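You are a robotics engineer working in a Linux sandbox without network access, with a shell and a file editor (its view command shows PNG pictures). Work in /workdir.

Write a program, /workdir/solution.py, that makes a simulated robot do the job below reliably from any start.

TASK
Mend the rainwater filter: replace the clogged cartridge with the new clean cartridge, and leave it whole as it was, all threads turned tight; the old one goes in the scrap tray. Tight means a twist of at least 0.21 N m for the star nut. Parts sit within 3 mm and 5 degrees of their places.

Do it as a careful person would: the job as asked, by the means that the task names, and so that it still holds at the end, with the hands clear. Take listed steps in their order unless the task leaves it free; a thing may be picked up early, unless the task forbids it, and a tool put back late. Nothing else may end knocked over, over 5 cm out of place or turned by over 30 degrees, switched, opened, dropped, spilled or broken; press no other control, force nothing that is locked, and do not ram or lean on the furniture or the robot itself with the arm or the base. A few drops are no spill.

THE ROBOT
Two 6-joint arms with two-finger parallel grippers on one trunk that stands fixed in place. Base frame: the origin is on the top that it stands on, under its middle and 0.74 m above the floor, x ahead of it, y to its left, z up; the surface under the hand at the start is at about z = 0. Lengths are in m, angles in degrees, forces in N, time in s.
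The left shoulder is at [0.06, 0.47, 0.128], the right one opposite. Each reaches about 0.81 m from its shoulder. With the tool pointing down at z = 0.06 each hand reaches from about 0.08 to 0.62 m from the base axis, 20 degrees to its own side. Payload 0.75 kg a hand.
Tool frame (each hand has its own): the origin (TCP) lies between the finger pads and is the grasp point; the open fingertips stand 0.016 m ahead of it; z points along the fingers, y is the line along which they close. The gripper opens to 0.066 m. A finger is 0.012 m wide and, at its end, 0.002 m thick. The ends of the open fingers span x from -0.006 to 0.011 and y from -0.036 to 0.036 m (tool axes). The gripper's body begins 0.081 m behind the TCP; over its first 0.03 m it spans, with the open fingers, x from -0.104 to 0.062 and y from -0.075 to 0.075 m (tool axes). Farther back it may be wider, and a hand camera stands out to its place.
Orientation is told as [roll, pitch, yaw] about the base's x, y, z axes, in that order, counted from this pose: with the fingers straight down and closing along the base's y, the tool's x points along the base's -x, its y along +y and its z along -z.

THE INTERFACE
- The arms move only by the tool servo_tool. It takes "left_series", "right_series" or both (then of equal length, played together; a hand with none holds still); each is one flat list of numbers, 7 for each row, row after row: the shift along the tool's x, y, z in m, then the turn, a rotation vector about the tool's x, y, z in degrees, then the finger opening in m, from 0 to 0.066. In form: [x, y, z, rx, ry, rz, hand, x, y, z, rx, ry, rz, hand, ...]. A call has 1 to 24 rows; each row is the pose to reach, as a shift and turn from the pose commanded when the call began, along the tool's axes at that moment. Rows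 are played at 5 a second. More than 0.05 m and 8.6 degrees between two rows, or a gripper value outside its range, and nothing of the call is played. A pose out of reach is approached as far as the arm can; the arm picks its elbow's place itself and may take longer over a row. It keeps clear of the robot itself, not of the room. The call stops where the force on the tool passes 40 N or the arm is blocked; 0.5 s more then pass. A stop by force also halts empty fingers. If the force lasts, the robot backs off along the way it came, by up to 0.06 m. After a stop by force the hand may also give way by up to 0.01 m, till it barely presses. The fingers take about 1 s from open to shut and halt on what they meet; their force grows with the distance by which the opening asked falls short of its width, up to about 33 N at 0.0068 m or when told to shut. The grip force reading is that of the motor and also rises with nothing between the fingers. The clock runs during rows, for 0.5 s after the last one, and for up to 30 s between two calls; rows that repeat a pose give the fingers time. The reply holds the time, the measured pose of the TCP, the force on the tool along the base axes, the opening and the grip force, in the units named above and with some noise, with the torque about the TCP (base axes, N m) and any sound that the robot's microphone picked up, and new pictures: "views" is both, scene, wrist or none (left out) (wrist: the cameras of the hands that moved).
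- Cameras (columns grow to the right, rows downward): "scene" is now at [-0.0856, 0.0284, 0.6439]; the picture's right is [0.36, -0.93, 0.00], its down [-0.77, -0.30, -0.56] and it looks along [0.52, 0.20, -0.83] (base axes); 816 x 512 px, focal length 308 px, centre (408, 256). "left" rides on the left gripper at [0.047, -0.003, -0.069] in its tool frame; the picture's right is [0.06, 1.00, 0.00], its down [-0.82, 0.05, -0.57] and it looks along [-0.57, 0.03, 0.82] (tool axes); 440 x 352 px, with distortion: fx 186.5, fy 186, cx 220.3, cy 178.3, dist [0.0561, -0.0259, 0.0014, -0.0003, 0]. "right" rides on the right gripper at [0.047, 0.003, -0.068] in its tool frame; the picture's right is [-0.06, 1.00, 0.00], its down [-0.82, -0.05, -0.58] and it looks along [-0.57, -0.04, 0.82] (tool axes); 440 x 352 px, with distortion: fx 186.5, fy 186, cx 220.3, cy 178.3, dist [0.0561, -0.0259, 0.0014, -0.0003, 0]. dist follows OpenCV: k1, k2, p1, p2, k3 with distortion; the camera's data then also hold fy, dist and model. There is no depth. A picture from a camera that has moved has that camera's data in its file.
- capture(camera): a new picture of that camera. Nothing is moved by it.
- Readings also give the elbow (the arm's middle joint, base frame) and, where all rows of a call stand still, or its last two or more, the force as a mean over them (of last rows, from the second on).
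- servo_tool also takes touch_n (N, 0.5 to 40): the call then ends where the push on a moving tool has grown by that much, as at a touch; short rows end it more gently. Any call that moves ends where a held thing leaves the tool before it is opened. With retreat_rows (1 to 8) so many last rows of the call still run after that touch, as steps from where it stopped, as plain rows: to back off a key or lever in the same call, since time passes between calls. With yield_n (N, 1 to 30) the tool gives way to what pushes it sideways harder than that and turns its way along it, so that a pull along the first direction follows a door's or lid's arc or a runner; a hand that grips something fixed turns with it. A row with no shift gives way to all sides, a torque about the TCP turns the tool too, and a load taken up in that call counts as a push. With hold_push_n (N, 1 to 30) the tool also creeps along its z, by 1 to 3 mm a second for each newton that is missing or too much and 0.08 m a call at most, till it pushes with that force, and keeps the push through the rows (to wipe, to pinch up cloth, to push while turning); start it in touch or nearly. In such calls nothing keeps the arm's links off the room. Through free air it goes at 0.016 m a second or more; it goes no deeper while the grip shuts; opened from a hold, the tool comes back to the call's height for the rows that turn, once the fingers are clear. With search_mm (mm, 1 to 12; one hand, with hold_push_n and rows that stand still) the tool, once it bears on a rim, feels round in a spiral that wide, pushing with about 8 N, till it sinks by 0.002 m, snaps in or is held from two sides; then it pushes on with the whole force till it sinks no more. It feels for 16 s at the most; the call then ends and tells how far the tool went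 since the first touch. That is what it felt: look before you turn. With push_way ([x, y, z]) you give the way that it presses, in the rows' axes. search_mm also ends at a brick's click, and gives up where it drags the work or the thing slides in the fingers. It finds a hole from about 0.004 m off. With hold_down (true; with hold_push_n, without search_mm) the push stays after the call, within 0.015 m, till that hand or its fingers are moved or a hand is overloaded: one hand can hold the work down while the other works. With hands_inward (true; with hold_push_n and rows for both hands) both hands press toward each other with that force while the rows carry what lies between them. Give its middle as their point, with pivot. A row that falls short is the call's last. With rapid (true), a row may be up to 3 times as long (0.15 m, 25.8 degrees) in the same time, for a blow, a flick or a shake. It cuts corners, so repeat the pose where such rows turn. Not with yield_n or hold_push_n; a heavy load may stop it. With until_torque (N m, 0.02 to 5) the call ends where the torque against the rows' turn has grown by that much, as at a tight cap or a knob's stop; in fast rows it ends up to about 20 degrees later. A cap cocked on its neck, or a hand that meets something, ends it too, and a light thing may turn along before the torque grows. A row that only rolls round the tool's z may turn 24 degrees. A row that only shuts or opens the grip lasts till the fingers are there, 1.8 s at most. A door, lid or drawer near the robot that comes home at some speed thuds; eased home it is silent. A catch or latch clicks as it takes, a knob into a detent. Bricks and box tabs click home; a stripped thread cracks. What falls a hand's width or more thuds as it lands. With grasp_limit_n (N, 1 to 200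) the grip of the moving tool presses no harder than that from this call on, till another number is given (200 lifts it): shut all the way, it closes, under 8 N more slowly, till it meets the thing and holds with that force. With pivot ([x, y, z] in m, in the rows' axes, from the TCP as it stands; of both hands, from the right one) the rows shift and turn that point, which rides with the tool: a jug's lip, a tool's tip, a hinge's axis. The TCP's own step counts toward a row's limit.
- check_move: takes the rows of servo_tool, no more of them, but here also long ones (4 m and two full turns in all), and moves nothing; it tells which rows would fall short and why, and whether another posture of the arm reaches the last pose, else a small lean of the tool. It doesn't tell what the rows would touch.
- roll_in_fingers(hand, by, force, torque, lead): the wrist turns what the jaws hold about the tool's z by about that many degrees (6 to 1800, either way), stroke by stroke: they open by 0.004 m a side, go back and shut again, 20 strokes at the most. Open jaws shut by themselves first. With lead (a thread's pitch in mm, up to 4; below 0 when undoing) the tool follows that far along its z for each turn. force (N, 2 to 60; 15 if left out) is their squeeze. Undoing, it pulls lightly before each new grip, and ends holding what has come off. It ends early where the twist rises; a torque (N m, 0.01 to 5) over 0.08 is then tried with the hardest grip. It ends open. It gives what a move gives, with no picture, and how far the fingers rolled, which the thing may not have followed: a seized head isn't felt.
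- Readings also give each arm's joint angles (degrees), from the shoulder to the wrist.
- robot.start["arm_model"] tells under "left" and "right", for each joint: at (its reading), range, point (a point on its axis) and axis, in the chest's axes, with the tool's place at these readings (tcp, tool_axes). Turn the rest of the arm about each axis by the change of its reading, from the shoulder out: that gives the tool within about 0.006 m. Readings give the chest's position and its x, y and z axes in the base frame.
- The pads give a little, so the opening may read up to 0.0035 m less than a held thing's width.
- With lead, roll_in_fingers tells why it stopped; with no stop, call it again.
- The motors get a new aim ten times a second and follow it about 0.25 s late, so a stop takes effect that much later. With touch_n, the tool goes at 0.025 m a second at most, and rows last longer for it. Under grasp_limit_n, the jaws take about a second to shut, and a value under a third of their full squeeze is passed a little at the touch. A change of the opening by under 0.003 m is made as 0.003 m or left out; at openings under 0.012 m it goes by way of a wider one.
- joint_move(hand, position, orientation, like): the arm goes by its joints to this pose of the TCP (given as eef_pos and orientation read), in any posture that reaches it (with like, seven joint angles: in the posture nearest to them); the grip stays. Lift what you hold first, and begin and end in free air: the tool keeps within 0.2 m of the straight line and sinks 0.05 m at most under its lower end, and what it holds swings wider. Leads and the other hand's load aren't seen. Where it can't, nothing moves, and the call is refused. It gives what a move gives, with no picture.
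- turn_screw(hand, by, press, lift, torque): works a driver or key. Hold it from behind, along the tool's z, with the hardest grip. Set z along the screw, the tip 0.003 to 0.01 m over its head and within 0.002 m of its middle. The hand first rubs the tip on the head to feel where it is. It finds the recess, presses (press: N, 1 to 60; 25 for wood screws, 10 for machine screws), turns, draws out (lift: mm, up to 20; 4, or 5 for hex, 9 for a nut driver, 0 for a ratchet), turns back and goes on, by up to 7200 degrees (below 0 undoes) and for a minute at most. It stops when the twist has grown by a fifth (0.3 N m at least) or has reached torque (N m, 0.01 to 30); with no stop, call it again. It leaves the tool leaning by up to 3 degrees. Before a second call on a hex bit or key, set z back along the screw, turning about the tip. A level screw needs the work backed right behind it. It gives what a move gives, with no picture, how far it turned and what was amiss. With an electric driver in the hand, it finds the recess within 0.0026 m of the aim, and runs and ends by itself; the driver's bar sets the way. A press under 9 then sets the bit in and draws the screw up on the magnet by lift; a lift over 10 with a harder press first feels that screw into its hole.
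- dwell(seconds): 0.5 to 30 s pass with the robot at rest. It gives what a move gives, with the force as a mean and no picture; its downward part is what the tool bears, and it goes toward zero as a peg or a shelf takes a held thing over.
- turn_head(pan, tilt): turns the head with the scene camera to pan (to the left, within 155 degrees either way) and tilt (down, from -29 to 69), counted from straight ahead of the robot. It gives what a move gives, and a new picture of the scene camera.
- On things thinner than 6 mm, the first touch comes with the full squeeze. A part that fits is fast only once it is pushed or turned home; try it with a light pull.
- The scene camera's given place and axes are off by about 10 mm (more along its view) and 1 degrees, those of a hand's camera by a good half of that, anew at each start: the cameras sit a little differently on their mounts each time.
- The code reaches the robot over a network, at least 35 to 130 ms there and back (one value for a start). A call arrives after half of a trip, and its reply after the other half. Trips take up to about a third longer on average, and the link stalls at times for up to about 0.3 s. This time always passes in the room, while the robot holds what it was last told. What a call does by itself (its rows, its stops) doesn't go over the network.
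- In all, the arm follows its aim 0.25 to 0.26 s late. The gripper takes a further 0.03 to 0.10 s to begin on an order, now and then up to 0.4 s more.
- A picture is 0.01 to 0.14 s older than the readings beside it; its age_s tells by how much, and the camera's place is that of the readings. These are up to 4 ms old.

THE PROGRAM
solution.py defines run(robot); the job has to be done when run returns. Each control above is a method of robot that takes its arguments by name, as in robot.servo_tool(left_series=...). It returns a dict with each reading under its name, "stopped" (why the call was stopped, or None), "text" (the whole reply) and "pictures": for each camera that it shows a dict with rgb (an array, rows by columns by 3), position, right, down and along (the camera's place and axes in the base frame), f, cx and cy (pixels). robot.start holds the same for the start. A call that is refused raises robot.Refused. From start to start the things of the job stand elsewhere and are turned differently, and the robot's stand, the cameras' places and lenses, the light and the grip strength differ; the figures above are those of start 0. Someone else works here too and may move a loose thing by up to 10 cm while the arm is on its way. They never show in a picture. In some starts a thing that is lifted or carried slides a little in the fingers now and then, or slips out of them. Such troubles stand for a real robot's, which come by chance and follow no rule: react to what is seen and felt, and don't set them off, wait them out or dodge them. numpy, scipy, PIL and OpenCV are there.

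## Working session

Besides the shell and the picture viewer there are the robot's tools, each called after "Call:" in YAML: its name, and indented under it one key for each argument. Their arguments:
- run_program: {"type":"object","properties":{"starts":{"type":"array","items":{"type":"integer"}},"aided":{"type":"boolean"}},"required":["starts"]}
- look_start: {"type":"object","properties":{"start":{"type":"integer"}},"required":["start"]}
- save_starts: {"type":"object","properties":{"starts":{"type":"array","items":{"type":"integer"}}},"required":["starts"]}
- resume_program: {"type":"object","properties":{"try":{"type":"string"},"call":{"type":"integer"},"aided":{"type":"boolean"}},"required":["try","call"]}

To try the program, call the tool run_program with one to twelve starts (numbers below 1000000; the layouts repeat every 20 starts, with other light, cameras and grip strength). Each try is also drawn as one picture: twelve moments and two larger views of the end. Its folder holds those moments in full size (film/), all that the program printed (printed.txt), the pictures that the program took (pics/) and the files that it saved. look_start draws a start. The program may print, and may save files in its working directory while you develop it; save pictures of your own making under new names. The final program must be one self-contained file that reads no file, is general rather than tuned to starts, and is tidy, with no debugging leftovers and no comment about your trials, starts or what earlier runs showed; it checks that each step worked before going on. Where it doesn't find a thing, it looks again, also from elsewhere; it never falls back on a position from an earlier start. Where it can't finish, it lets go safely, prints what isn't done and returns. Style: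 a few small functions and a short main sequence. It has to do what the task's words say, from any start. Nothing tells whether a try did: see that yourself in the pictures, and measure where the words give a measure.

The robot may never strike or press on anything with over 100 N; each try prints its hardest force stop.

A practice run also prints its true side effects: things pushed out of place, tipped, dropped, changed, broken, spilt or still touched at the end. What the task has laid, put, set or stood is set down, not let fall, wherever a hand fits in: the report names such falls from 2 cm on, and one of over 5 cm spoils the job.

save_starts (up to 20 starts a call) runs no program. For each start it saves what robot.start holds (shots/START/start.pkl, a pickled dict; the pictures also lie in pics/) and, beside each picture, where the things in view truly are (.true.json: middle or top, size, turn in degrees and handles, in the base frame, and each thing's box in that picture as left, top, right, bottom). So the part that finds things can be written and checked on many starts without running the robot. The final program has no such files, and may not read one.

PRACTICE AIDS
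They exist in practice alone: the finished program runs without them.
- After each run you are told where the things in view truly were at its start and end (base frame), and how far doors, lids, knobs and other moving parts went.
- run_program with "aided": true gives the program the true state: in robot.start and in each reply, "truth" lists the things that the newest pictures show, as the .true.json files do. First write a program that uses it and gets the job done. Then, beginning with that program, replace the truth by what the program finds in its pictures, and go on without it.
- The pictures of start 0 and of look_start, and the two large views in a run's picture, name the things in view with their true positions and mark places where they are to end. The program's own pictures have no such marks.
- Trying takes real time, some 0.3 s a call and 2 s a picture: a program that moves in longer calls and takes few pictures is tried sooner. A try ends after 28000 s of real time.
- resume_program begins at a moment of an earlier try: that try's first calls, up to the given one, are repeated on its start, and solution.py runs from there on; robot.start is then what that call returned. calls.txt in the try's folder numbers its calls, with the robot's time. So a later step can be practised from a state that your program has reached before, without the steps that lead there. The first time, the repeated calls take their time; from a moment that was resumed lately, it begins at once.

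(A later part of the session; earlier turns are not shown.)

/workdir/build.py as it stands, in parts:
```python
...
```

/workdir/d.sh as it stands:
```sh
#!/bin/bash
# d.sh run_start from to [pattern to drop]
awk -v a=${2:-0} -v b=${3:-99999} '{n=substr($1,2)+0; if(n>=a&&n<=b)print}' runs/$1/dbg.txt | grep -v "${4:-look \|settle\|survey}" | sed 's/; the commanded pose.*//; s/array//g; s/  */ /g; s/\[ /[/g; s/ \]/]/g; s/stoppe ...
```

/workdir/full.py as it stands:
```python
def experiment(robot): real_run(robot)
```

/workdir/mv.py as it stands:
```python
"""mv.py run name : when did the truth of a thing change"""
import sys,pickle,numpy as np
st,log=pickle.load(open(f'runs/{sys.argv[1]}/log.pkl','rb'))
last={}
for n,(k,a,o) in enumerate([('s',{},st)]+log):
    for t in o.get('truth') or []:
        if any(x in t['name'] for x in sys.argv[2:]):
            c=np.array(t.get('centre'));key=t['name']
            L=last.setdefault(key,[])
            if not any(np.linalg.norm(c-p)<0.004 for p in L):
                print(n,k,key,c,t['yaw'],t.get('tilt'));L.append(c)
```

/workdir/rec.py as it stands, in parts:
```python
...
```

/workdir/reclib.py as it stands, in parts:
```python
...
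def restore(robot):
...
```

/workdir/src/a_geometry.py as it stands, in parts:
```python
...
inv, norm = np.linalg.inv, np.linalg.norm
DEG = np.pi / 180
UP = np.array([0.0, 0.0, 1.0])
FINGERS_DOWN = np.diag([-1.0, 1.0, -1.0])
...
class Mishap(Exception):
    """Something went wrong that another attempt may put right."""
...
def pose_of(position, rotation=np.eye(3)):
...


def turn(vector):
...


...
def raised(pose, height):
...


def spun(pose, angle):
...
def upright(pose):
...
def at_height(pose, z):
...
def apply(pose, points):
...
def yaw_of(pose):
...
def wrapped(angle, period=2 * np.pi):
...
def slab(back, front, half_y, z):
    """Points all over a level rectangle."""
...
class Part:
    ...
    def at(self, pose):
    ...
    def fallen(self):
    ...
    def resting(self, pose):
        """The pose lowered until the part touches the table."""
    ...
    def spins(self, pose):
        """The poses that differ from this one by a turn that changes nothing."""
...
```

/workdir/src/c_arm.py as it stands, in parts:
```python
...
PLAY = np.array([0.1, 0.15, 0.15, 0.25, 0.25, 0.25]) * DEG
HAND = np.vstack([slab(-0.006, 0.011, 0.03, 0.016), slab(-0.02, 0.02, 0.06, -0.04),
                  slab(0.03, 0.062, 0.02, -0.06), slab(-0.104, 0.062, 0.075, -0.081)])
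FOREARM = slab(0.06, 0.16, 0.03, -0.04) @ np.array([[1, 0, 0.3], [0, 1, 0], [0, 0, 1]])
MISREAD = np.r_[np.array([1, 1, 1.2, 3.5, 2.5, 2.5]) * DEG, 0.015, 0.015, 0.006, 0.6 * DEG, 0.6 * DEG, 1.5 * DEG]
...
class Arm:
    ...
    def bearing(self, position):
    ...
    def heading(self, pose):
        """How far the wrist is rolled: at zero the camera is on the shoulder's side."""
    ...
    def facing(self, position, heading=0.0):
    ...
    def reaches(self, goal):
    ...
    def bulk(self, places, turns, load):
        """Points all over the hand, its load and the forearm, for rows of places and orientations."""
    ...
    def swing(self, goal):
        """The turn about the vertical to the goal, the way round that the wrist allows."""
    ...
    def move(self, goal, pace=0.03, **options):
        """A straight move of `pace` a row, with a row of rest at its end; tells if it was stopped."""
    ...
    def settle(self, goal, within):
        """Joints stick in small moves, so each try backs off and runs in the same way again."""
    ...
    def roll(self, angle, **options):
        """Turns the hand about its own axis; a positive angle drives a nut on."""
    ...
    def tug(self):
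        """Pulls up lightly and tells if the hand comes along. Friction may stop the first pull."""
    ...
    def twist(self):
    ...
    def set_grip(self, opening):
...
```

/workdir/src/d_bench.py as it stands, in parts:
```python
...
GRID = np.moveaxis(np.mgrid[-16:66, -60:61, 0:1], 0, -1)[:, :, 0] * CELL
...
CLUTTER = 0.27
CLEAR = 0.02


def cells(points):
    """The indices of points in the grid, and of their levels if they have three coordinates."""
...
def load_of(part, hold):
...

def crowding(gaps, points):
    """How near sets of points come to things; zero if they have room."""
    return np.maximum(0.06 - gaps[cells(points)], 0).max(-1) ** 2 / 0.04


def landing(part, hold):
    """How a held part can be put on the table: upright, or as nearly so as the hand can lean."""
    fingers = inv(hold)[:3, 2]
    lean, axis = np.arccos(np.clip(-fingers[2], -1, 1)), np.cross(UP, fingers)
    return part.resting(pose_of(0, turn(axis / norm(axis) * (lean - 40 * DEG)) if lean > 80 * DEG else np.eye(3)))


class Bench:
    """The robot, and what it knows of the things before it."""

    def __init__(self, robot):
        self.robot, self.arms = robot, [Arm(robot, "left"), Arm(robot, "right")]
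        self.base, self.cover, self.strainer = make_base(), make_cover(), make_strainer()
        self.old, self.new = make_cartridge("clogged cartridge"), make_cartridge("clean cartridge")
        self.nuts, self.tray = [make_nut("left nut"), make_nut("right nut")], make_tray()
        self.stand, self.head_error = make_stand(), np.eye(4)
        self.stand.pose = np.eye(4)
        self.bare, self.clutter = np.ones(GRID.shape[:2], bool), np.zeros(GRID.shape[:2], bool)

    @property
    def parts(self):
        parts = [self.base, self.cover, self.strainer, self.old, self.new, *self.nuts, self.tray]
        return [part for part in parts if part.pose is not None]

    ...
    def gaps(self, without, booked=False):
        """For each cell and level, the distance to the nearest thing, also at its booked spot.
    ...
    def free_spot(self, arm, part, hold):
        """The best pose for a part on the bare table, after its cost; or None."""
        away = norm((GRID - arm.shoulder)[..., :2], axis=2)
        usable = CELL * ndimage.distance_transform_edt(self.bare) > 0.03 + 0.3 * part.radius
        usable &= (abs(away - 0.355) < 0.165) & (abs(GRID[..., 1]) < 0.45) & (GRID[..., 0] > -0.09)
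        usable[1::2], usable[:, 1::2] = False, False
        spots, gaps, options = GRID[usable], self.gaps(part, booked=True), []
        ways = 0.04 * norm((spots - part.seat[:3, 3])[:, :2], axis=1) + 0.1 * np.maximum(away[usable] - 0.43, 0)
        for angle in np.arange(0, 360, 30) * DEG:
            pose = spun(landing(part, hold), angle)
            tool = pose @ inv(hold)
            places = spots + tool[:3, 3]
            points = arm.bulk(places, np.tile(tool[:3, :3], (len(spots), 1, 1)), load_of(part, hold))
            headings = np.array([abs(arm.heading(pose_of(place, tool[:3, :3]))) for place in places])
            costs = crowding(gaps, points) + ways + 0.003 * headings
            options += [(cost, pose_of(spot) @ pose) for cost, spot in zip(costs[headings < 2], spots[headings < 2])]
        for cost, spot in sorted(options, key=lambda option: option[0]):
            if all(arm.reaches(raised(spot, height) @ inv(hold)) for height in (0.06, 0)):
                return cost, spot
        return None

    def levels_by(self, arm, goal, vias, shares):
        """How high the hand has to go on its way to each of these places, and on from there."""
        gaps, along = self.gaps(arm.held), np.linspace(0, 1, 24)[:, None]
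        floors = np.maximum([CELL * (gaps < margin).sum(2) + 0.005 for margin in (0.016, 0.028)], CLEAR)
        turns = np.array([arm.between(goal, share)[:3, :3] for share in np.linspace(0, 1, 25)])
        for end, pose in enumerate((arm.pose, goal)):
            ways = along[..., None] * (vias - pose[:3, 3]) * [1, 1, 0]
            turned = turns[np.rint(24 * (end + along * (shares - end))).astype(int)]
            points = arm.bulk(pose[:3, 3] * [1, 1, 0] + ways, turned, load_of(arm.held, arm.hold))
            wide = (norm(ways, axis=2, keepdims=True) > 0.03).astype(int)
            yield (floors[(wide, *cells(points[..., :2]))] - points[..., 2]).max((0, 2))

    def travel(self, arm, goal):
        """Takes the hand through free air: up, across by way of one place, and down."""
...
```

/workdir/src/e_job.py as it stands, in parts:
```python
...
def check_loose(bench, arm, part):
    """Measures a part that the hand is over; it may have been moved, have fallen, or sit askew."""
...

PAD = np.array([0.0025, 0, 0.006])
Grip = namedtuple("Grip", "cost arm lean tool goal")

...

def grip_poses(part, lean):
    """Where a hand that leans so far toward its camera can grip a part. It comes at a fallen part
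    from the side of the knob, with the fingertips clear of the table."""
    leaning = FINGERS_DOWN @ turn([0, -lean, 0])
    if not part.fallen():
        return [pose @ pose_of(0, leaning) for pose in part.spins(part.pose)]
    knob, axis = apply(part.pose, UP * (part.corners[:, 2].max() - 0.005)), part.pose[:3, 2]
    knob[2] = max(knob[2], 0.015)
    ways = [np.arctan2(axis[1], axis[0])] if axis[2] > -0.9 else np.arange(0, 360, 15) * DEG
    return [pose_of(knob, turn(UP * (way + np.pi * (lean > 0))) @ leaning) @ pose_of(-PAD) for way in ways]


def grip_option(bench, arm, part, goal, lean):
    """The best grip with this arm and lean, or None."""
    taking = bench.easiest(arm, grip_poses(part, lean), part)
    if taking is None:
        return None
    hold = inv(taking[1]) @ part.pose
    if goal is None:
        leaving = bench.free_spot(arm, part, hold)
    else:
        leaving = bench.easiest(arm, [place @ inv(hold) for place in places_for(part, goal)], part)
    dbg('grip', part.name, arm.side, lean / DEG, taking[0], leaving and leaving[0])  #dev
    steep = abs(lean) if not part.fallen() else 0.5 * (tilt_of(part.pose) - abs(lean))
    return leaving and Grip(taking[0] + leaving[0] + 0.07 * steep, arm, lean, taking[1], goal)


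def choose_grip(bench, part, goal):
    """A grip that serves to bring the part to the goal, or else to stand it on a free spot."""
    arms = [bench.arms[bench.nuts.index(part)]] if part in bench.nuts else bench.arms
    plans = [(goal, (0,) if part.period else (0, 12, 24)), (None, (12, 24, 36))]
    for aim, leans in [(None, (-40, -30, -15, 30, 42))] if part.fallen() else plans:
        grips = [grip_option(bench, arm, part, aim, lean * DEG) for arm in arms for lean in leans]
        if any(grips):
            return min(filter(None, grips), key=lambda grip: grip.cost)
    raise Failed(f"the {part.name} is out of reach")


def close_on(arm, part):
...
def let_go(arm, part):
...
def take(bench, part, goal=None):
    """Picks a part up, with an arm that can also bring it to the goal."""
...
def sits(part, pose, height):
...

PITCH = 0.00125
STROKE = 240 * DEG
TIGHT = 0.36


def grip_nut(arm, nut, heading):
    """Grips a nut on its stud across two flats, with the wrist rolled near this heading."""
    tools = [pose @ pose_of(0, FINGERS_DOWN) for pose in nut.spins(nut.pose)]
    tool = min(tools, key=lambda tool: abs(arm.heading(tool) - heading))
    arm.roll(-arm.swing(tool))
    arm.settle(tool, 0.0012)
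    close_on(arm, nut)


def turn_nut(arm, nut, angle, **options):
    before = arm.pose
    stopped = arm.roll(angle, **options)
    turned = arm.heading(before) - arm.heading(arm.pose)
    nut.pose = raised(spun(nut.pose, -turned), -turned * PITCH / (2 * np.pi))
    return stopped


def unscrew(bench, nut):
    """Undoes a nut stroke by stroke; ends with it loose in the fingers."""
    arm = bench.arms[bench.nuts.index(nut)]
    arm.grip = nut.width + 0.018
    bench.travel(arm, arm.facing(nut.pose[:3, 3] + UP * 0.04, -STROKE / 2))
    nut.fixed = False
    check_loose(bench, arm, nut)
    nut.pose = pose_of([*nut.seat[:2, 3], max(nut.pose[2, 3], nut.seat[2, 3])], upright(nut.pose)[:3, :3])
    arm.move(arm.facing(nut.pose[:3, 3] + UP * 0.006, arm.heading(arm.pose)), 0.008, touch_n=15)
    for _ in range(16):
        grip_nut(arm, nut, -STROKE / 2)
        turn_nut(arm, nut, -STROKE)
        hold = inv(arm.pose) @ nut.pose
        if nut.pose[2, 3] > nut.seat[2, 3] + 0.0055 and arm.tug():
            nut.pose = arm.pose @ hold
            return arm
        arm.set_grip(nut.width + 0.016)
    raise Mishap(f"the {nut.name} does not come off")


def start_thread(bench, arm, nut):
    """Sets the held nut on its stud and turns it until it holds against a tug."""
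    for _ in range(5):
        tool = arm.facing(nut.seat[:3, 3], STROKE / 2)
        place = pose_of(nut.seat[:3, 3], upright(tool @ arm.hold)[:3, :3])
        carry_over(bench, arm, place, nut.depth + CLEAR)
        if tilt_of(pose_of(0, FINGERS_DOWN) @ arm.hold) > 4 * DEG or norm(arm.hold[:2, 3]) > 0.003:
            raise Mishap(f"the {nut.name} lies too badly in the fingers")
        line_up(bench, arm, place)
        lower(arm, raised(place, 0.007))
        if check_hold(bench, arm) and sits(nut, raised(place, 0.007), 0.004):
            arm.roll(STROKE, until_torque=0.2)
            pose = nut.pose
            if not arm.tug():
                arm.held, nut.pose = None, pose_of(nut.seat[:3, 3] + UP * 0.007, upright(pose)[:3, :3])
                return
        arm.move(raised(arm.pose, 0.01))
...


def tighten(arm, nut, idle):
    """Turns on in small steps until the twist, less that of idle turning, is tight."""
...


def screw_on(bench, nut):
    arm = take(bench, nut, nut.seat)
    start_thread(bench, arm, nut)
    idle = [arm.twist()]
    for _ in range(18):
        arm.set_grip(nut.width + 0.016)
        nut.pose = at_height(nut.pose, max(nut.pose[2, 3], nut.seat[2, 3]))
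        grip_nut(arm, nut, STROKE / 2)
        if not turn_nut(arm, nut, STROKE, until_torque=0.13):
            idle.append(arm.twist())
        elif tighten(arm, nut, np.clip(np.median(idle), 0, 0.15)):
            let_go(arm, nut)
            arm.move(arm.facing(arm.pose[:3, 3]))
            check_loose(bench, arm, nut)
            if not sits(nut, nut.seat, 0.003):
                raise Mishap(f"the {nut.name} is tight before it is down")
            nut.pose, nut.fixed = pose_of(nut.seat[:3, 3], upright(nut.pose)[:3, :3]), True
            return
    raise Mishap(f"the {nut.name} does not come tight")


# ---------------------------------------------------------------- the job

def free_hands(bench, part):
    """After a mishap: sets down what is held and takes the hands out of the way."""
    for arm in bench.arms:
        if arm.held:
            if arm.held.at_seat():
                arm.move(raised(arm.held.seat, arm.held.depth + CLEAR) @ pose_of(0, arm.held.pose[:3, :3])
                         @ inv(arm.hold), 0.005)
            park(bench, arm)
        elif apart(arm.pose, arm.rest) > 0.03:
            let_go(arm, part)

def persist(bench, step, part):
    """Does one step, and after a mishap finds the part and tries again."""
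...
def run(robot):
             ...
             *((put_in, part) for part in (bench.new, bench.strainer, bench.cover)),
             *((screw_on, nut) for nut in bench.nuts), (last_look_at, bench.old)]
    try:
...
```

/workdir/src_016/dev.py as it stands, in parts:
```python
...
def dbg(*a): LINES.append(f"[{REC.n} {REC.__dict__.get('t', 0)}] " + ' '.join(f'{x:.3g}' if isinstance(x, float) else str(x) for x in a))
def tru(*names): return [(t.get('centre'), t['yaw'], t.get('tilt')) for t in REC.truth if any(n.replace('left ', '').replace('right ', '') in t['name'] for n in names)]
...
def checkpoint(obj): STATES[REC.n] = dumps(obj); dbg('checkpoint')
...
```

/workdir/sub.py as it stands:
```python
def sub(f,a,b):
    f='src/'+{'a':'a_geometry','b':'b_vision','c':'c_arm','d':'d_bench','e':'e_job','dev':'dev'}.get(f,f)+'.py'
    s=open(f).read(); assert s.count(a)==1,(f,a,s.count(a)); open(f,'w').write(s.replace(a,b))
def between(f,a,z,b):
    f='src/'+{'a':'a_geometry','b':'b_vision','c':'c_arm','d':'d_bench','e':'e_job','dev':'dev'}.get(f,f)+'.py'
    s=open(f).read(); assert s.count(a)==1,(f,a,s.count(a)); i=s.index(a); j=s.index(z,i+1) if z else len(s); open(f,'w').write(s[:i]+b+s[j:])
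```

```bash
cd /workdir && python - <<'EOF'
from sub import *
sub('c','''HAND = np.vstack([slab(-0.006, 0.011, 0.03, 0.016), slab(-0.02, 0.02, 0.06, -0.04),
                  slab(0.03, 0.062, 0.02, -0.06), slab(-0.104, 0.062, 0.075, -0.081)])
''','''BODY = np.vstack([slab(-0.02, 0.02, 0.06, -0.04), slab(0.03, 0.062, 0.02, -0.06), slab(-0.104, 0.062, 0.075, -0.081)])
HAND = np.vstack([slab(-0.006, 0.011, 0.03, 0.016), BODY])
''')
between('d','def crowding(gaps, points):','class Bench:','''def crowding(gaps, points):
    """How near sets of points come to things, and how many may touch; zero if they have room."""
    near = gaps[cells(points)]
    return np.maximum(0.06 - near, 0).max(-1) ** 2 / 0.04 + 0.04 * (near < 0.012).sum(-1)


def grip_poses(part, lean):
    """Where a hand that leans so far toward its camera can grip a part. It comes at a fallen part
    from the side of the knob, with the fingertips clear of the table."""
    leaning = FINGERS_DOWN @ turn([0, -lean, 0])
    if not part.fallen():
        return [pose @ pose_of(0, leaning) for pose in part.spins(part.pose)]
    knob, axis = apply(part.pose, UP * (part.corners[:, 2].max() - 0.005)), part.pose[:3, 2]
    knob[2] = max(knob[2], 0.015)
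    ways = [np.arctan2(axis[1], axis[0])] if axis[2] > -0.9 else np.arange(0, 360, 15) * DEG
    return [pose_of(knob, turn(UP * (way + np.pi * (lean > 0))) @ leaning) @ pose_of(-PAD) for way in ways]


def landing(part, hold):
    """How a held part can be put on the table: upright if the hand can lean that far, else lying."""
    standing, fingers = part.resting(np.eye(4)), inv(hold)[:3, 2]
    lean, axis = np.arccos(np.clip(-fingers[2], -1, 1)), np.cross(UP, fingers)
    if not part.falls or lean < 80 * DEG and apply(standing @ inv(hold), BODY)[:, 2].min() > 0.01:
        return standing
    return part.resting(pose_of(0, turn(axis / norm(axis) * max(part.falls[0] * DEG, lean - 40 * DEG))))


''')
sub('d','''CLEAR = 0.02
''','''CLEAR = 0.02
PAD = np.array([0.0025, 0, 0.006])
''')
sub('e','''PAD = np.array([0.0025, 0, 0.006])
''','')
between('e','def grip_poses(part, lean):','def grip_option','')
between('d','''        for angle in np.arange(0, 360, 30) * DEG:
            pose = spun(landing''','    def levels_by','''        for angle in np.arange(0, 360, 30) * DEG:
            left = part.at(spun(landing(part, hold), angle))
            tools = [left.pose @ inv(hold), *(grip_poses(left, -30 * DEG) if left.fallen() else [])]
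            costs = ways + 0.1 * left.fallen()
            for tool in tools:
                places, load = spots + tool[:3, 3], load_of(part, inv(tool) @ left.pose)
                points = arm.bulk(places, np.tile(tool[:3, :3], (len(spots), 1, 1)), load)
                headings = abs(wrapped(yaw_of(tool) - arm.bearing(places.T)))
                costs = costs + crowding(gaps, points) + 0.003 * headings + (headings > 2)
            options += [(cost, spot, left.pose, tools) for cost, spot in zip(costs, spots) if cost < 1]
        for cost, spot, pose, tools in sorted(options, key=lambda option: option[0]):
            if all(arm.reaches(pose_of(spot + UP * height) @ tool) for tool in tools for height in (0.06, 0)):
                return cost, pose_of(spot) @ pose
        return None

''')
sub('d','''        """The best pose for a part on the bare table, after its cost; or None."""''','''        """The best pose for a part on the bare table, after its cost; or None. A part that has to
        be left lying needs room for the grip that will stand it up."""''')
sub('e','(-40, -30, -15, 30, 42)','(-40, -30, -15, -1, 1, 30, 42)')
between('e','''PITCH = 0.00125''','def start_thread','''PITCH = 0.00125
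STROKE = 240 * DEG
TIGHT = 0.43


def approach_nut(bench, nut, heading):
    """Brings the open fingers round a nut on its stud."""
    arm = bench.arms[bench.nuts.index(nut)]
    arm.grip = nut.width + 0.016
    bench.travel(arm, arm.facing(nut.pose[:3, 3] + UP * 0.04, heading))
    nut.fixed = False
    check_loose(bench, arm, nut)
    arm.move(arm.facing(on_stud(nut)[:3, 3] + UP * 0.006, arm.heading(arm.pose)), 0.008, touch_n=15)
    return arm


def on_stud(nut):
    return pose_of([*nut.seat[:2, 3], max(nut.pose[2, 3], nut.seat[2, 3])], upright(nut.pose)[:3, :3])


def grip_nut(arm, nut, heading):
    """Takes a new grip on a nut on its stud, with the wrist rolled near this heading."""
    if not arm.grip:
        arm.set_grip(nut.width + 0.016)
    nut.pose = on_stud(nut)
    tools = [pose @ pose_of(0, FINGERS_DOWN) for pose in nut.spins(nut.pose)]
    tool = min(tools, key=lambda tool: abs(arm.heading(tool) - heading))
    arm.roll(-arm.swing(tool))
    arm.settle(tool, 0.0012)
    close_on(arm, nut)


def turn_nut(arm, nut, angle, **options):
    before = arm.pose
    stopped = arm.roll(angle, **options)
    turned = arm.heading(before) - arm.heading(arm.pose)
    nut.pose = raised(spun(nut.pose, -turned), -turned * PITCH / (2 * np.pi))
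    return stopped


def leave_nut(bench, arm, nut):
    let_go(arm, nut)
    arm.move(arm.facing(arm.pose[:3, 3]))
    check_loose(bench, arm, nut)
    if not sits(nut, nut.seat, 0.003):
        raise Mishap(f"the {nut.name} binds before it is down")
    nut.pose, nut.fixed = at_height(on_stud(nut), nut.seat[2, 3]), True


def unscrew(bench, nut):
    """Undoes a nut stroke by stroke; ends with it loose in the fingers."""
    arm = approach_nut(bench, nut, -STROKE / 2)
    for _ in range(16):
        grip_nut(arm, nut, -STROKE / 2)
        turn_nut(arm, nut, -STROKE)
        hold = inv(arm.pose) @ nut.pose
        if nut.pose[2, 3] > nut.seat[2, 3] + 0.0055 and arm.tug():
            nut.pose = arm.pose @ hold
            return arm
    raise Mishap(f"the {nut.name} does not come off")


''')
between('e','def tighten(arm, nut, idle):','# ---------------------------------------------------------------- the job','''def screw_on(bench, nut):
    """Runs a nut down until it bears, and eases it again: one nut alone tips the cover, the less
    so the nearer the other one is."""
    arm = take(bench, nut, nut.seat)
    start_thread(bench, arm, nut)
    for _ in range(18):
        grip_nut(arm, nut, STROKE / 2)
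        if turn_nut(arm, nut, STROKE, until_torque=0.13):
            turn_nut(arm, nut, 6 * DEG)
            dbg('snug', arm.twist(), tru('nut', 'cover'))  #dev
            if arm.twist() > 0.14:
                grip_nut(arm, nut, -STROKE / 2)
                turn_nut(arm, nut, -(70 if any(other.fixed for other in bench.nuts) else 200) * DEG)
                return leave_nut(bench, arm, nut)
    raise Mishap(f"the {nut.name} does not go down")


def tighten(bench, nut):
    """Turns a nut on in ever smaller steps until it is tight, or so firm that the fingers slip.
    The wrist's friction adds to the twist that is read, hence the wide margin."""
    arm, twists = approach_nut(bench, nut, STROKE / 2), [0.2]
    for _ in range(6):
        grip_nut(arm, nut, STROKE / 2)
        while arm.heading(arm.pose) > -STROKE / 2 and len(twists) < 200:
            turn_nut(arm, nut, np.clip(45 * (TIGHT - twists[-1]), 3, 15) * DEG)
            twists.append(arm.twist())
            dbg('twist', arm.twist(), 0, arm.heading(arm.pose) / DEG, tru('nut', 'cover'))  #dev
            if min(twists[-2:]) > TIGHT - 0.02 or min(twists[-30:]) > 0.32:
                return leave_nut(bench, arm, nut)
    raise Mishap(f"the {nut.name} does not come tight")


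''')
sub('e','''             *((screw_on, nut) for nut in bench.nuts), (last_look_at, bench.old)]''','''             *((screw_on, nut) for nut in bench.nuts), *((tighten, nut) for nut in (*bench.nuts, bench.nuts[0])),
             (last_look_at, bench.old)]''')
sub('e','TIGHT - 0.02 or','TIGHT or')
sub('e','TIGHT = 0.43','TIGHT = 0.4')
sub('e','45 * (TIGHT - twists[-1]), 3, 15','50 * (TIGHT - twists[-1]), 3, 15')
EOF
./build.py full.py && python t13.py
```

```text
0 | [-2.  1.] | [-1. -0.] | l0 [20. 32.] 12 | r0 [ 18. -24.] 9 | l0 [10. 18.] 9 | l0 [46. 20.] 15 | l0 17 | r0 40 | l0 3 | l0 25
1 | [-4.  2.] | [ 3. -1.] | l0 [42. 26.] 13 | r0 [ 20. -32.] 16 | r0 [  0. -18.] 12 | l12 [10. 16.] 10 | l0 19 | r0 17 | l0 19 | r0 23
2 | [-8.  1.] | [5. 2.] | l0 [38. 44.] 15 | r0 [ 22. -20.] 8 | l0 [ 8. 18.] 9 | l0 [44. 32.] 13 | l0 19 | r24 109 | l0 3 | l0 16
3 | [ 1. -1.] | [-2.  0.] | l0 [10. 20.] 8 | r0 [  6. -28.] 54 | r0 [  2. -16.] 18 | r0 [ -8. -26.] 21 | l12 47 | r0 21 | r0 4 | r0 22
4 | [-2.  1.] | [ 1. -0.] | l0 [40. 20.] 9 | r0 [ 20. -32.] 19 | r0 [ 10. -18.] 10 | r0 [ -4. -28.] 16 | l0 24 | r24 124 | r0 1 | r0 34
5 | [1. 1.] | [ 0. -0.] | l0 [30. 14.] 6 | r0 [ -8. -28.] 56 | r0 [  6. -26.] 12 | l0 [-4. 20.] 12 | l0 15 | r0 77 | l0 4 | r0 9
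6 | [1. 1.] | [0. 0.] | l0 [28. 10.] 7 | r0 [  6. -28.] 30 | r0 [  0. -18.] 16 | r0 [ -8. -30.] 27 | l12 43 | r0 35 | r0 13 | r0 16
7 | [-1.  1.] | [2. 0.] | l0 [22. 14.] 7 | r0 [ 32. -44.] 14 | r0 [ 16. -16.] 9 | r0 [ 22. -32.] 12 | l24 56 | r0 54 | r0 2 | r0 9
8 | [-0.  2.] | [-0. -1.] | l0 [42. 24.] 10 | r0 [  0. -20.] 15 | r0 [ 22. -28.] 10 | r0 [16.  0.] 13 | l24 67 | r0 13 | r0 2 | r0 9
9 | [-2.  1.] | [1. 0.] | l0 [28. 14.] 7 | r0 [ 18. -28.] 16 | r0 [  0. -18.] 9 | r0 [ -8. -32.] 15 | l12 47 | r0 162 | r0 0 | r0 16
10 | [-7.  1.] | [3. 1.] | l0 [34. 18.] 7 | r0 [  4. -28.] 33 | r0 [  6. -16.] 14 | r0 [ 20. -30.] 14 | l0 14 | r0 32 | r0 3 | r0 16
11 | [-0. -0.] | [-0. -1.] | l0 [20. 32.] 13 | r0 [ 16. -12.] 8 | l0 [10. 18.] 8 | l0 [-4. 28.] 15 | l0 22 | r24 72 | l0 2 | l0 15
12 | [ 1. -1.] | [-1. -0.] | l0 [28. 44.] 13 | r0 [ 20. -20.] 8 | l0 [10. 18.] 8 | l0 [20. 30.] 12 | l0 17 | r12 94 | l0 4 | l0 16
13 | [2. 1.] | [-4. -1.] | l0 [42. 34.] 13 | r0 [  6. -20.] 9 | l0 [ 6. 20.] 9 | l0 [38. 12.] 13 | l0 14 | r0 21 | l0 5 | l0 8
14 | [ 3. -0.] | [-2. -0.] | l0 [ 6. 20.] 9 | r0 [ -4. -28.] 37 | r0 [  2. -18.] 17 | r0 [ 12. -28.] 30 | l12 46 | r0 34 | r0 3 | r0 13
15 | [-0.  1.] | [ 0. -0.] | l0 [40. 20.] 8 | r0 [ 26. -44.] 21 | r0 [ 28. -28.] 13 | r0 [  4. -18.] 12 | l0 24 | r0 22 | r0 1 | r0 30
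16 | [-5.  1.] | [ 5. -1.] | l0 [24. 32.] 11 | r0 [  2. -28.] 33 | r0 [ -6. -18.] 13 | l0 [30. 18.] 10 | l0 15 | r0 16 | l0 5 | r0 19
17 | [-1. -0.] | [-1.  0.] | l0 [16. 24.] 8 | r0 [  4. -28.] 33 | r0 [ -4. -18.] 14 | r0 [ 18. -30.] 14 | l0 15 | r0 29 | r0 1 | r0 12
18 | [-3.  2.] | [2. 1.] | l0 [26. 28.] 11 | r0 [ 16. -30.] 10 | r0 [  4. -22.] 10 | l0 [30. 14.] 10 | l0 20 | r0 45 | l0 5 | r0 17
19 | [4. 2.] | [-2.  0.] | l0 [22. 28.] 12 | r0 [  6. -28.] 55 | r0 [ -6. -22.] 11 | l12 [26. 12.] 10 | l12 43 | r0 21 | l12 28 | r0 17
```

```bash
cd /workdir && python - <<'EOF'
from sub import *
sub('d','''        spots, gaps, options = GRID[usable], self.gaps(part, booked=True), []''','''        spots, gaps, later, options = GRID[usable], self.gaps(part), self.gaps(part, booked=True), []''')
sub('d','''            costs = ways + 0.1 * left.fallen()
''','''            costs = ways + 0.1 * left.fallen() + crowding(later, spots[:, None] + load_of(part, left.pose))
''')
sub('d','''                places, load = spots + tool[:3, 3], load_of(part, inv(tool) @ left.pose)
                points = arm.bulk(places, np.tile(tool[:3, :3], (len(spots), 1, 1)), load)
''','''                places = spots + tool[:3, 3]
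                points = arm.bulk(places, np.tile(tool[:3, :3], (len(spots), 1, 1)), [])
''')
EOF
./build.py full.py && python t13.py; for r in runs/01[56]_start*; do n=$(python mv.py ${r#runs/} leaflet | wc -l); [ $n -gt 1 ] && echo $r && python mv.py ${r#runs/} leaflet; done
```

```text
0 | [-2.  1.] | [-1. -0.] | l0 [18. 28.] 8 | r0 [ 18. -24.] 9 | l0 [10. 16.] 10 | l0 [46. 20.] 15 | l0 17 | r0 40 | l0 3 | l0 26
1 | [-4.  2.] | [ 3. -1.] | l0 [42. 26.] 13 | r0 [ 20. -32.] 19 | r0 [  0. -18.] 12 | l12 [10. 16.] 10 | l0 19 | r0 17 | l0 19 | r0 23
2 | [-8.  1.] | [5. 2.] | l0 [38. 42.] 12 | r0 [ 22. -20.] 8 | l0 [ 8. 18.] 9 | l0 [46. 30.] 13 | l0 19 | r24 109 | l0 3 | l0 16
3 | [ 1. -1.] | [-2.  0.] | l0 [10. 20.] 8 | r0 [  6. -28.] 32 | r0 [  0. -16.] 21 | r0 [ -8. -28.] 33 | l12 47 | r0 21 | r0 10 | r0 23
4 | [-2.  1.] | [ 1. -0.] | l0 [40. 20.] 9 | r0 [ 18. -28.] 14 | r0 [ 10. -16.] 10 | r0 [ -4. -24.] 15 | l0 24 | r24 124 | r0 1 | r0 35
5 | [1. 1.] | [ 0. -0.] | l0 [30. 14.] 6 | r0 [ -8. -24.] 68 | r0 [  6. -26.] 12 | l0 [-4. 20.] 12 | l0 15 | r0 77 | l0 4 | r0 9
6 | [1. 1.] | [0. 0.] | l0 [28. 10.] 7 | r0 [  8. -28.] 23 | r0 [  0. -18.] 11 | r0 [ -8. -30.] 35 | l12 43 | r0 35 | r0 13 | r0 16
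7 | [-1.  1.] | [2. 0.] | l0 [22. 14.] 7 | r0 [ 10. -28.] 12 | r0 [ 16. -14.] 9 | r0 [ 22. -30.] 11 | l24 56 | r0 54 | r0 2 | r0 9
8 | [-0.  2.] | [-0. -1.] | l0 [42. 24.] 10 | r0 [ 28. -42.] 12 | r0 [ 22. -28.] 10 | r0 [  4. -18.] 13 | l24 67 | r0 13 | r0 2 | r0 9
9 | [-2.  1.] | [1. 0.] | l0 [28. 14.] 7 | r0 [ 18. -28.] 16 | r0 [  0. -18.] 9 | r0 [ -8. -32.] 15 | l12 47 | r0 162 | r0 0 | r0 16
10 | [-7.  1.] | [3. 1.] | l0 [34. 18.] 7 | r0 [ 10. -28.] 32 | r0 [  4. -18.] 16 | r0 [ 22. -32.] 16 | l0 14 | r0 32 | r0 6 | r0 11
11 | [-0. -0.] | [-0. -1.] | l0 [16. 30.] 9 | r0 [ 16. -12.] 8 | l0 [10. 18.] 8 | l0 [-4. 28.] 15 | l0 22 | r24 72 | l0 2 | l0 15
12 | [ 1. -1.] | [-1. -0.] | l0 [26. 42.] 11 | r0 [ 20. -20.] 8 | l0 [10. 18.] 8 | l0 [20. 30.] 12 | l0 17 | r12 94 | l0 4 | l0 16
13 | [2. 1.] | [-4. -1.] | l0 [-4. 28.] 13 | r0 [  6. -20.] 9 | l0 [ 8. 22.] 10 | l0 [38. 12.] 13 | l0 14 | r0 21 | l0 5 | l0 8
14 | [ 3. -0.] | [-2. -0.] | l0 [ 6. 20.] 9 | r0 [  2. -28.] 26 | r0 [ -6. -18.] 14 | r0 [ 10. -24.] 32 | l12 46 | r0 34 | r0 2 | r0 14
15 | [-0.  1.] | [ 0. -0.] | l0 [40. 20.] 8 | r0 [ 14. -28.] 10 | r0 [ 28. -28.] 13 | r0 [  4. -18.] 12 | l0 24 | r0 22 | r0 1 | r0 30
16 | [-5.  1.] | [ 5. -1.] | l0 [26. 30.] 11 | r0 [  0. -28.] 21 | r0 [ -8. -18.] 14 | l0 [30. 18.] 10 | l0 15 | r0 16 | l0 5 | r0 19
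17 | [-1. -0.] | [-1.  0.] | l0 [16. 24.] 8 | r0 [  0. -28.] 24 | r0 [  8. -18.] 12 | r0 [ 18. -30.] 15 | l0 15 | r0 29 | r0 1 | r0 11
18 | [-3.  2.] | [2. 1.] | l0 [28. 26.] 10 | r0 [ 16. -30.] 10 | r0 [  4. -22.] 10 | l0 [30. 14.] 10 | l0 20 | r0 45 | l0 5 | r0 17
19 | [4. 2.] | [-2.  0.] | l0 [24. 26.] 11 | r0 [  4. -28.] 54 | r0 [ -6. -18.] 11 | l12 [26. 12.] 10 | l12 43 | r0 21 | l12 28 | r0 19
```

```bash
cd /workdir && cat reclib.py - > rec.py <<'EOF'
def experiment(robot):
    b,steps=restore(robot)
    for step,part in steps+[(tighten,n) for n in (*b.nuts,b.nuts[0])]+[(last_look_at,b.old)]:
        checkpoint((b,0));persist(b,step,part)
EOF
./build.py rec.py runs/016_start8 459
```

```text
(no output)
```

Call:
resume_program:
  try: "016_start8"
  call: 459
  aided: true

```text
start 8: the program ran to its end; ended at 1126 s after 198 calls; force stops 0; side effects: none; picture: runs/023_start8/film.png
truly, at the start (base frame, m): clean cartridge middle [0.182, -0.143, 0.039], turned -51.0 degrees; filter cover middle [0.32, -0.07, 0.095], turned -90.0 degrees; star nut middle [0.32, 0.012, 0.143], turned -90.0 degrees; star nut middle [0.32, -0.152, 0.143], turned -90.0 degrees; scrap top [0.251, 0.167, 0.004], turned -92.0 degrees; scrap tray middle [0.251, 0.167, 0.018], turned -92.0 degrees; leaflet middle [0.542, -0.256, 0.133], turned -95.0 degrees
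truly, at the end (base frame, m): filter cover middle [0.319, -0.069, 0.095], turned -90.0 degrees; star nut middle [0.32, 0.012, 0.143], turned 112.0 degrees; star nut middle [0.32, -0.152, 0.143], turned 134.0 degrees; clogged cartridge middle [0.25, 0.168, 0.043], turned -92.0 degrees; scrap top [0.251, 0.167, 0.004], turned -92.0 degrees; scrap tray middle [0.251, 0.167, 0.018], turned -92.0 degrees; leaflet middle [0.542, -0.256, 0.133], turned -95.0 degrees
the right nut had to be put within reach, upright; trying again
the right nut had to be put within reach, upright; trying again
```

```bash
cd /workdir && ./d.sh 023_start8 0 2000 'look \|settle\|survey\|merit\|seek\|lower\|hold\|touch' | sed 's/(\[0.3[12][0-9]*, /(/g' | cut -c1-170 | head -90;  ./build.py rec.py runs/016_start6 486
```

```text
[459 0] checkpoint
[459 0] travel left [332.49 12.74 201.97] [276.29 221.42] [220.09 430.09 317.9] [201.97 201.97 317.9] 0
[462 795.3] grip right nut right 0 0.00247 0.0484
[462 795.3] travel right [219.15 -432.01 321.56] [200. -330.] [-20.46 -220.6 77.98] [321.56 77.98 77.98] 0
[466 802.5] standing right nut (([26.28, 33.48, -15.72, 19.46, -74.92, 65.8]), ([5.81, -187.12, 17.26]), ([-0.57, -0.76, 0.3])) [(0.012, 0.143], 125.0, 0), ([0.001, -0.18
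[466 802.5] grip right nut right -40 0.0388 0.00542
[466 802.5] grip right nut right -30 0.0156 0.00713
[466 802.5] grip right nut right -15 0.0115 0.00714
[466 802.5] grip right nut right -1 0.014 0.109
[466 802.5] grip right nut right 1 0.0441 0.116
[466 802.5] grip right nut right 30 0.00666 0.00936
[466 802.5] grip right nut right 42 0.0482 0.00863
[466 802.5] travel right [-20.67 -221.32 78.68] [-7.31 -204.06] [6.06 -186.8 93.31] [78.68 78.68 93.31] 0
[469 808.0] standing right nut (([1.14, 0.35, -1.28, 6.9 , 8.72, 2.44]), ([6.96, -186.77, 15.98]), ([-0.49, -0.82, 0.29])) [(0.012, 0.143], 125.0, 0), ([0.001, -0.18, 0.0
[478 823.2] travel right [5.95 -186.67 44.24] [230. -300.] [246.32 -300.19 60.48] [58.23 58.23 60.48] 0
[488 839.4] standing right nut (([17.45, -5.03, -13.49, -24.94, -67.23, 37.62]), ([256.32, -304.1 , 19.51]), ([-0.94, -0.02, 0.34])) [(0.012, 0.143], 125.0, 0), ([0.257, 
[488 839.4] MISHAP the right nut had to be put within reach, upright [(0.012, 0.143], 125.0, 0), ([0.257, -0.303, 0.013], -54.0, 73)]
[490 842.7] travel right [247.06 -298.03 122.98] [233.48 -363.97] [219.91 -429.91 317.9] [122.98 122.98 317.9] 0
[494 849.0] grip right nut right -40 0.142 0.00563
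[494 849.0] grip right nut right -30 0.0629 0.00569
[494 849.0] grip right nut right -15 0.0266 0.00714
[494 849.0] grip right nut right -1 0.0148 0.109
[494 849.0] grip right nut right 1 0.00335 0.116
[494 849.0] grip right nut right 30 0.0101 0.00936
[494 849.0] grip right nut right 42 0.253 0.0086
[494 849.0] travel right [219.32 -430.75 318.78] [238.01 -367.42] [256.71 -304.09 95.52] [318.78 95.52 95.52] 0
[497 854.8] standing right nut (([-1.07, 0.28, 0.69, 3.58, -1.61, -2.04]), ([255.25, -303.82, 20.2]), ([-0.95, -0.01, 0.31])) [(0.012, 0.143], 125.0, 0), ([0.257, -0.303,
[505 867.0] travel right [254.79 -301.99 49.51] [241.08 -319.47] [227.36 -336.95 63.52] [61.1 62.06 63.52] 0
[512 875.2] >  ['row 6 (right hand): touch
[515 880.3] standing right nut (([0.5 , 0.55, 0.83, -0.09, -0. , -0.52]), ([220.52, -339.75, 33.83]), ([-0., 0., 1.])) [(0.012, 0.143], 125.0, 0), ([0.208, -0.339, 0.019]
[515 880.3] MISHAP the right nut had to be put within reach, upright [(0.012, 0.143], 125.0, 0), ([0.208, -0.339, 0.019], -1.0, 0)]
[517 883.1] travel right [226.87 -337.26 134.66] [223.39 -383.59] [219.91 -429.91 317.9] [134.66 134.66 317.9] 0
[521 889.4] grip right nut right 0 0.000826 0.0484
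[521 889.4] travel right [220.03 -431.24 318.6] [220.28 -385.49] [220.52 -339.75 78.83] [318.6 78.83 78.83] 0
[524 894.0] standing right nut (([0.42, 0.25, 0.9 , 0.07, 0.01, -0.16]), ([220.94, -339.49, 34.73]), ([0., 0., 1.])) [(0.012, 0.143], 125.0, 0), ([0.208, -0.339, 0.019], 
[531 902.9] travel right [220.63 -339.86 56.36] [230. -330.] [332.2 -151.99 187.77] [56.36 188.77 188.77] 0
[539 916.2] >  ['row 6 (right hand): touch
[542 921.5] >  ['row 3 (right hand): touch
[542 923.0] tug -0.00139 [4.0, 5.2, 7.5] True
[543 923.0] >  ['row 6 (right hand): touch
[543 924.7] tug -0.00293 [1.4, 1.6, -0.4] True
[579 1000.7] >  ['row 11 (right hand): the torque grew by the amount asked
[580 1005.3] snug 0.16 [(-0.069, 0.095], -90.0, 0), (0.012, 0.143], 125.0, 0), (-0.152, 0.143], 159.0, 0)]
[588 1014.9] standing right nut (([0.1 , -0.24, -0.06, 0.01, 0.01, 3.65]), ([331.69, -152. , 157.58]), ([0., -0., 1.])) [(0.012, 0.143], 125.0, 0), (-0.152, 0.143], -131.
[588 1014.9] checkpoint
[588 1014.9] travel right [330.72 -155. 208.6] [275.31 -292.45] [219.91 -429.91 317.9] [208.6 208.6 317.9] 0
[592 1021.7] travel left [218.88 431.21 320.22] [275.19 221.73] [331.5 12.24 197.] [320.22 201.02 201.02] 0
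[595 1027.3] standing left nut (([-0.02, 0.83, -0.23, 0.02, -0.01, 1.29]), ([331.48, 13.08, 156.77]), ([-0., -0., 1.])) [(0.012, 0.143], 125.0, 0), (-0.152, 0.143], -131.
[596 1027.3] >  ['row 3 (left hand): touch
[601 1036.2] twist 0.39 0 87.5 [(-0.069, 0.095], -90.0, 0), (0.012, 0.143], 118.0, 0), (-0.152, 0.143], -131.0, 0)]
[602 1037.5] twist 0.46 0 85 [(-0.069, 0.095], -90.0, 0), (0.012, 0.143], 115.0, 0), (-0.152, 0.143], -131.0, 0)]
[603 1038.7] twist 0.45 0 82.3 [(-0.069, 0.095], -90.0, 0), (0.012, 0.143], 113.0, 0), (-0.152, 0.143], -131.0, 0)]
[607 1045.1] standing left nut (([0.14, 0.25, 0.48, -0.01, 0. , -0.48]), ([331.64, 12.49, 157.44]), ([0., 0., 1.])) [(0.012, 0.143], 113.0, 0), (-0.152, 0.143], -131.0, 0
[607 1045.1] checkpoint
[607 1045.1] travel left [330.8 11.22 192.95] [275.45 220.65] [220.09 430.09 317.9] [201.03 201.03 317.9] 0
[612 1053.7] travel right [219.89 -429.84 320.34] [275.74 -290.8] [331.59 -151.76 197.] [320.34 201.02 201.02] 0
[615 1061.0] standing right nut (([0.29, -0.52, 0.19, 0.02, -0.01, -1.38]), ([331.88, -152.27, 157.19]), ([-0., -0., 1.])) [(0.012, 0.143], 113.0, 0), (-0.152, 0.143], -1
[620 1069.3] twist 0.1 0 141 [(-0.069, 0.095], -90.0, 0), (0.012, 0.143], 113.0, 0), (-0.152, 0.143], -140.0, 0)]
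[621 1070.5] twist 0.17 0 126 [(-0.069, 0.095], -90.0, 0), (0.012, 0.143], 113.0, 0), (-0.152, 0.143], -155.0, 0)]
[622 1071.7] twist 0.17 0 114 [(-0.069, 0.095], -90.0, 0), (0.012, 0.143], 113.0, 0), (-0.152, 0.143], -167.0, 0)]
[623 1072.9] twist 0.2 0 103 [(-0.069, 0.095], -90.0, 0), (0.012, 0.143], 113.0, 0), (-0.152, 0.143], -178.0, 0)]
[624 1074.1] twist 0.21 0 92.9 [(-0.069, 0.095], -90.0, 0), (0.012, 0.143], 113.0, 0), (-0.152, 0.143], 172.0, 0)]
[625 1075.3] twist 0.27 0 83.8 [(-0.069, 0.095], -90.0, 0), (0.012, 0.143], 113.0, 0), (-0.152, 0.143], 163.0, 0)]
[626 1076.5] twist 0.24 0 77 [(-0.069, 0.095], -90.0, 0), (0.012, 0.143], 113.0, 0), (-0.152, 0.143], 156.0, 0)]
[627 1077.7] twist 0.31 0 69.5 [(-0.069, 0.095], -90.0, 0), (0.012, 0.143], 113.0, 0), (-0.152, 0.143], 149.0, 0)]
[628 1078.8] twist 0.33 0 65.1 [(-0.069, 0.095], -90.0, 0), (0.012, 0.143], 113.0, 0), (-0.152, 0.143], 145.0, 0)]
[629 1080.0] twist 0.34 0 61.8 [(-0.069, 0.095], -90.0, 0), (0.012, 0.143], 113.0, 0), (-0.152, 0.143], 141.0, 0)]
[630 1081.2] twist 0.4 0 59 [(-0.069, 0.095], -90.0, 0), (0.012, 0.143], 113.0, 0), (-0.152, 0.143], 139.0, 0)]
[631 1082.5] twist 0.44 0 56.7 [(-0.069, 0.095], -90.0, 0), (0.012, 0.143], 113.0, 0), (-0.152, 0.143], 136.0, 0)]
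[632 1083.7] twist 0.53 0 53.9 [(-0.069, 0.095], -90.0, 0), (0.012, 0.143], 113.0, 0), (-0.152, 0.143], 134.0, 0)]
[633 1083.7] >  ["right hand out of reach, approached as far as the arm can: row 1 (row 1: the arm can't take that pose from thi"]
[636 1090.2] standing right nut (([-0.07, -0.22, 0.59, 0.02, 0.02, 0.77]), ([331.51, -151.98, 157.44]), ([0., -0., 1.])) [(0.012, 0.143], 113.0, 0), (-0.152, 0.143], 134.
[636 1090.2] checkpoint
[636 1090.2] travel right [328.12 -152.15 200.52] [274.01 -291.03] [219.91 -429.91 317.9] [201.18 201.18 317.9] 0
[640 1096.9] travel left [218.73 429.87 319.06] [275.11 221.06] [331.5 12.24 197.] [319.06 201.01 201.01] 0
[643 1102.6] standing left nut (([0.05, 0.8 , -0.04, 0.01, -0.02, -0.53]), ([331.55, 13.04, 156.96]), ([-0., -0., 1.])) [(0.012, 0.143], 113.0, 0), (-0.152, 0.143], 134.0
[644 1102.6] >  ['row 3 (left hand): touch
[648 1109.2] twist 0.67 0 136 [(-0.069, 0.095], -90.0, 0), (0.012, 0.143], 112.0, 0), (-0.152, 0.143], 134.0, 0)]
[649 1110.4] twist 0.56 0 132 [(-0.069, 0.095], -90.0, 0), (0.012, 0.143], 112.0, 0), (-0.152, 0.143], 134.0, 0)]
[653 1118.0] standing left nut (([0.19, 0.37, 1.03, -0.01, 0.01, 9.18]), ([331.69, 12.61, 158.]), ([0., 0., 1.])) [(0.012, 0.143], 112.0, 0), (-0.152, 0.143], 134.0, 0)]
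[653 1118.0] checkpoint
[653 1118.0] travel left [332.35 10.21 199.07] [276.22 220.15] [220.09 430.09 317.9] [201.07 201.07 317.9] 0
[657 1126.2] found clogged cartridge [260.05 168. 84.95] [-0. -0.01 1.] [([0.25, 0.168, 0.043], -92.0, 0)]
```

```bash
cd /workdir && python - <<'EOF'
from sub import *
between('e','    arm, twists = approach_nut(bench, nut, STROKE / 2), [0.2]','    raise Mishap(f"the {nut.name} does not come tight")','''    arm, twists = approach_nut(bench, nut, STROKE / 2), [0]
    while len(twists) < 150:
        if arm.grip or arm.heading(arm.pose) < -STROKE / 2:
            grip_nut(arm, nut, STROKE / 2)
        turn_nut(arm, nut, np.clip(50 * (TIGHT - twists[-1]), 3, min(3 * len(twists), 15)) * DEG)
        twists.append(arm.twist())
        dbg('twist', arm.twist(), 0, arm.heading(arm.pose) / DEG, tru('nut', 'cover'))  #dev
        if min(twists[-2:]) > TIGHT or min(twists[-30:]) > 0.32:
            return leave_nut(bench, arm, nut)
''')
import pickle
st,log=pickle.load(open('runs/023_start8/log.pkl','rb'))
k,a,o=log[633-459-1];print(a,[l for l in o['text'].split('\n') if 'reach' in l],o['right_joint angles'],o['right_eef_pos'],log[633-459-2][2]['right_eef_pos'])
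EOF
./build.py rec.py runs/016_start6 486
```

```text
{'right_series': [0.0, 0.0, 0.0, 0.0, 0.0, 0.0, 0.053]} ["right hand out of reach, approached as far as the arm can: row 1 (row 1: the arm can't take that pose from this posture; short by 0.0 m and 3.0 degrees)"] [51.4, 11.5, 0.0, 89.9, -1.4, 78.9, -55.9] [0.3201, -0.1518, 0.1512] [0.3202, -0.1514, 0.1511]
```

Call:
resume_program:
  try: "016_start6"
  call: 486
  aided: true

```text
start 6: the program ran to its end; ended at 1444 s after 349 calls; force stops 0; side effects: none; picture: runs/024_start6/film.png
truly, at the start (base frame, m): clean cartridge middle [0.182, -0.273, 0.039], turned -100.0 degrees; filter cover middle [0.17, -0.07, 0.095], turned -90.0 degrees; star nut middle [0.17, 0.012, 0.143], turned -90.0 degrees; star nut middle [0.17, -0.152, 0.143], turned -90.0 degrees; scrap top [0.137, 0.18, 0.004], turned -112.0 degrees; leaflet middle [0.383, -0.295, 0.133], turned -81.0 degrees
truly, at the end (base frame, m): filter cover middle [0.169, -0.07, 0.096], turned -90.0 degrees; star nut middle [0.17, 0.012, 0.143], turned -51.0 degrees; star nut middle [0.17, -0.152, 0.145], turned -19.0 degrees; clogged cartridge middle [0.139, 0.178, 0.043], turned -52.0 degrees; leaflet middle [0.383, -0.295, 0.133], turned -81.0 degrees; scrap tray middle [0.137, 0.18, 0.018], turned -112.0 degrees
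the right nut is not where it was; trying again
the right nut had to be put within reach, upright; trying again
the right nut had to be put within reach, upright; trying again
the right nut binds before it is down; trying again
```

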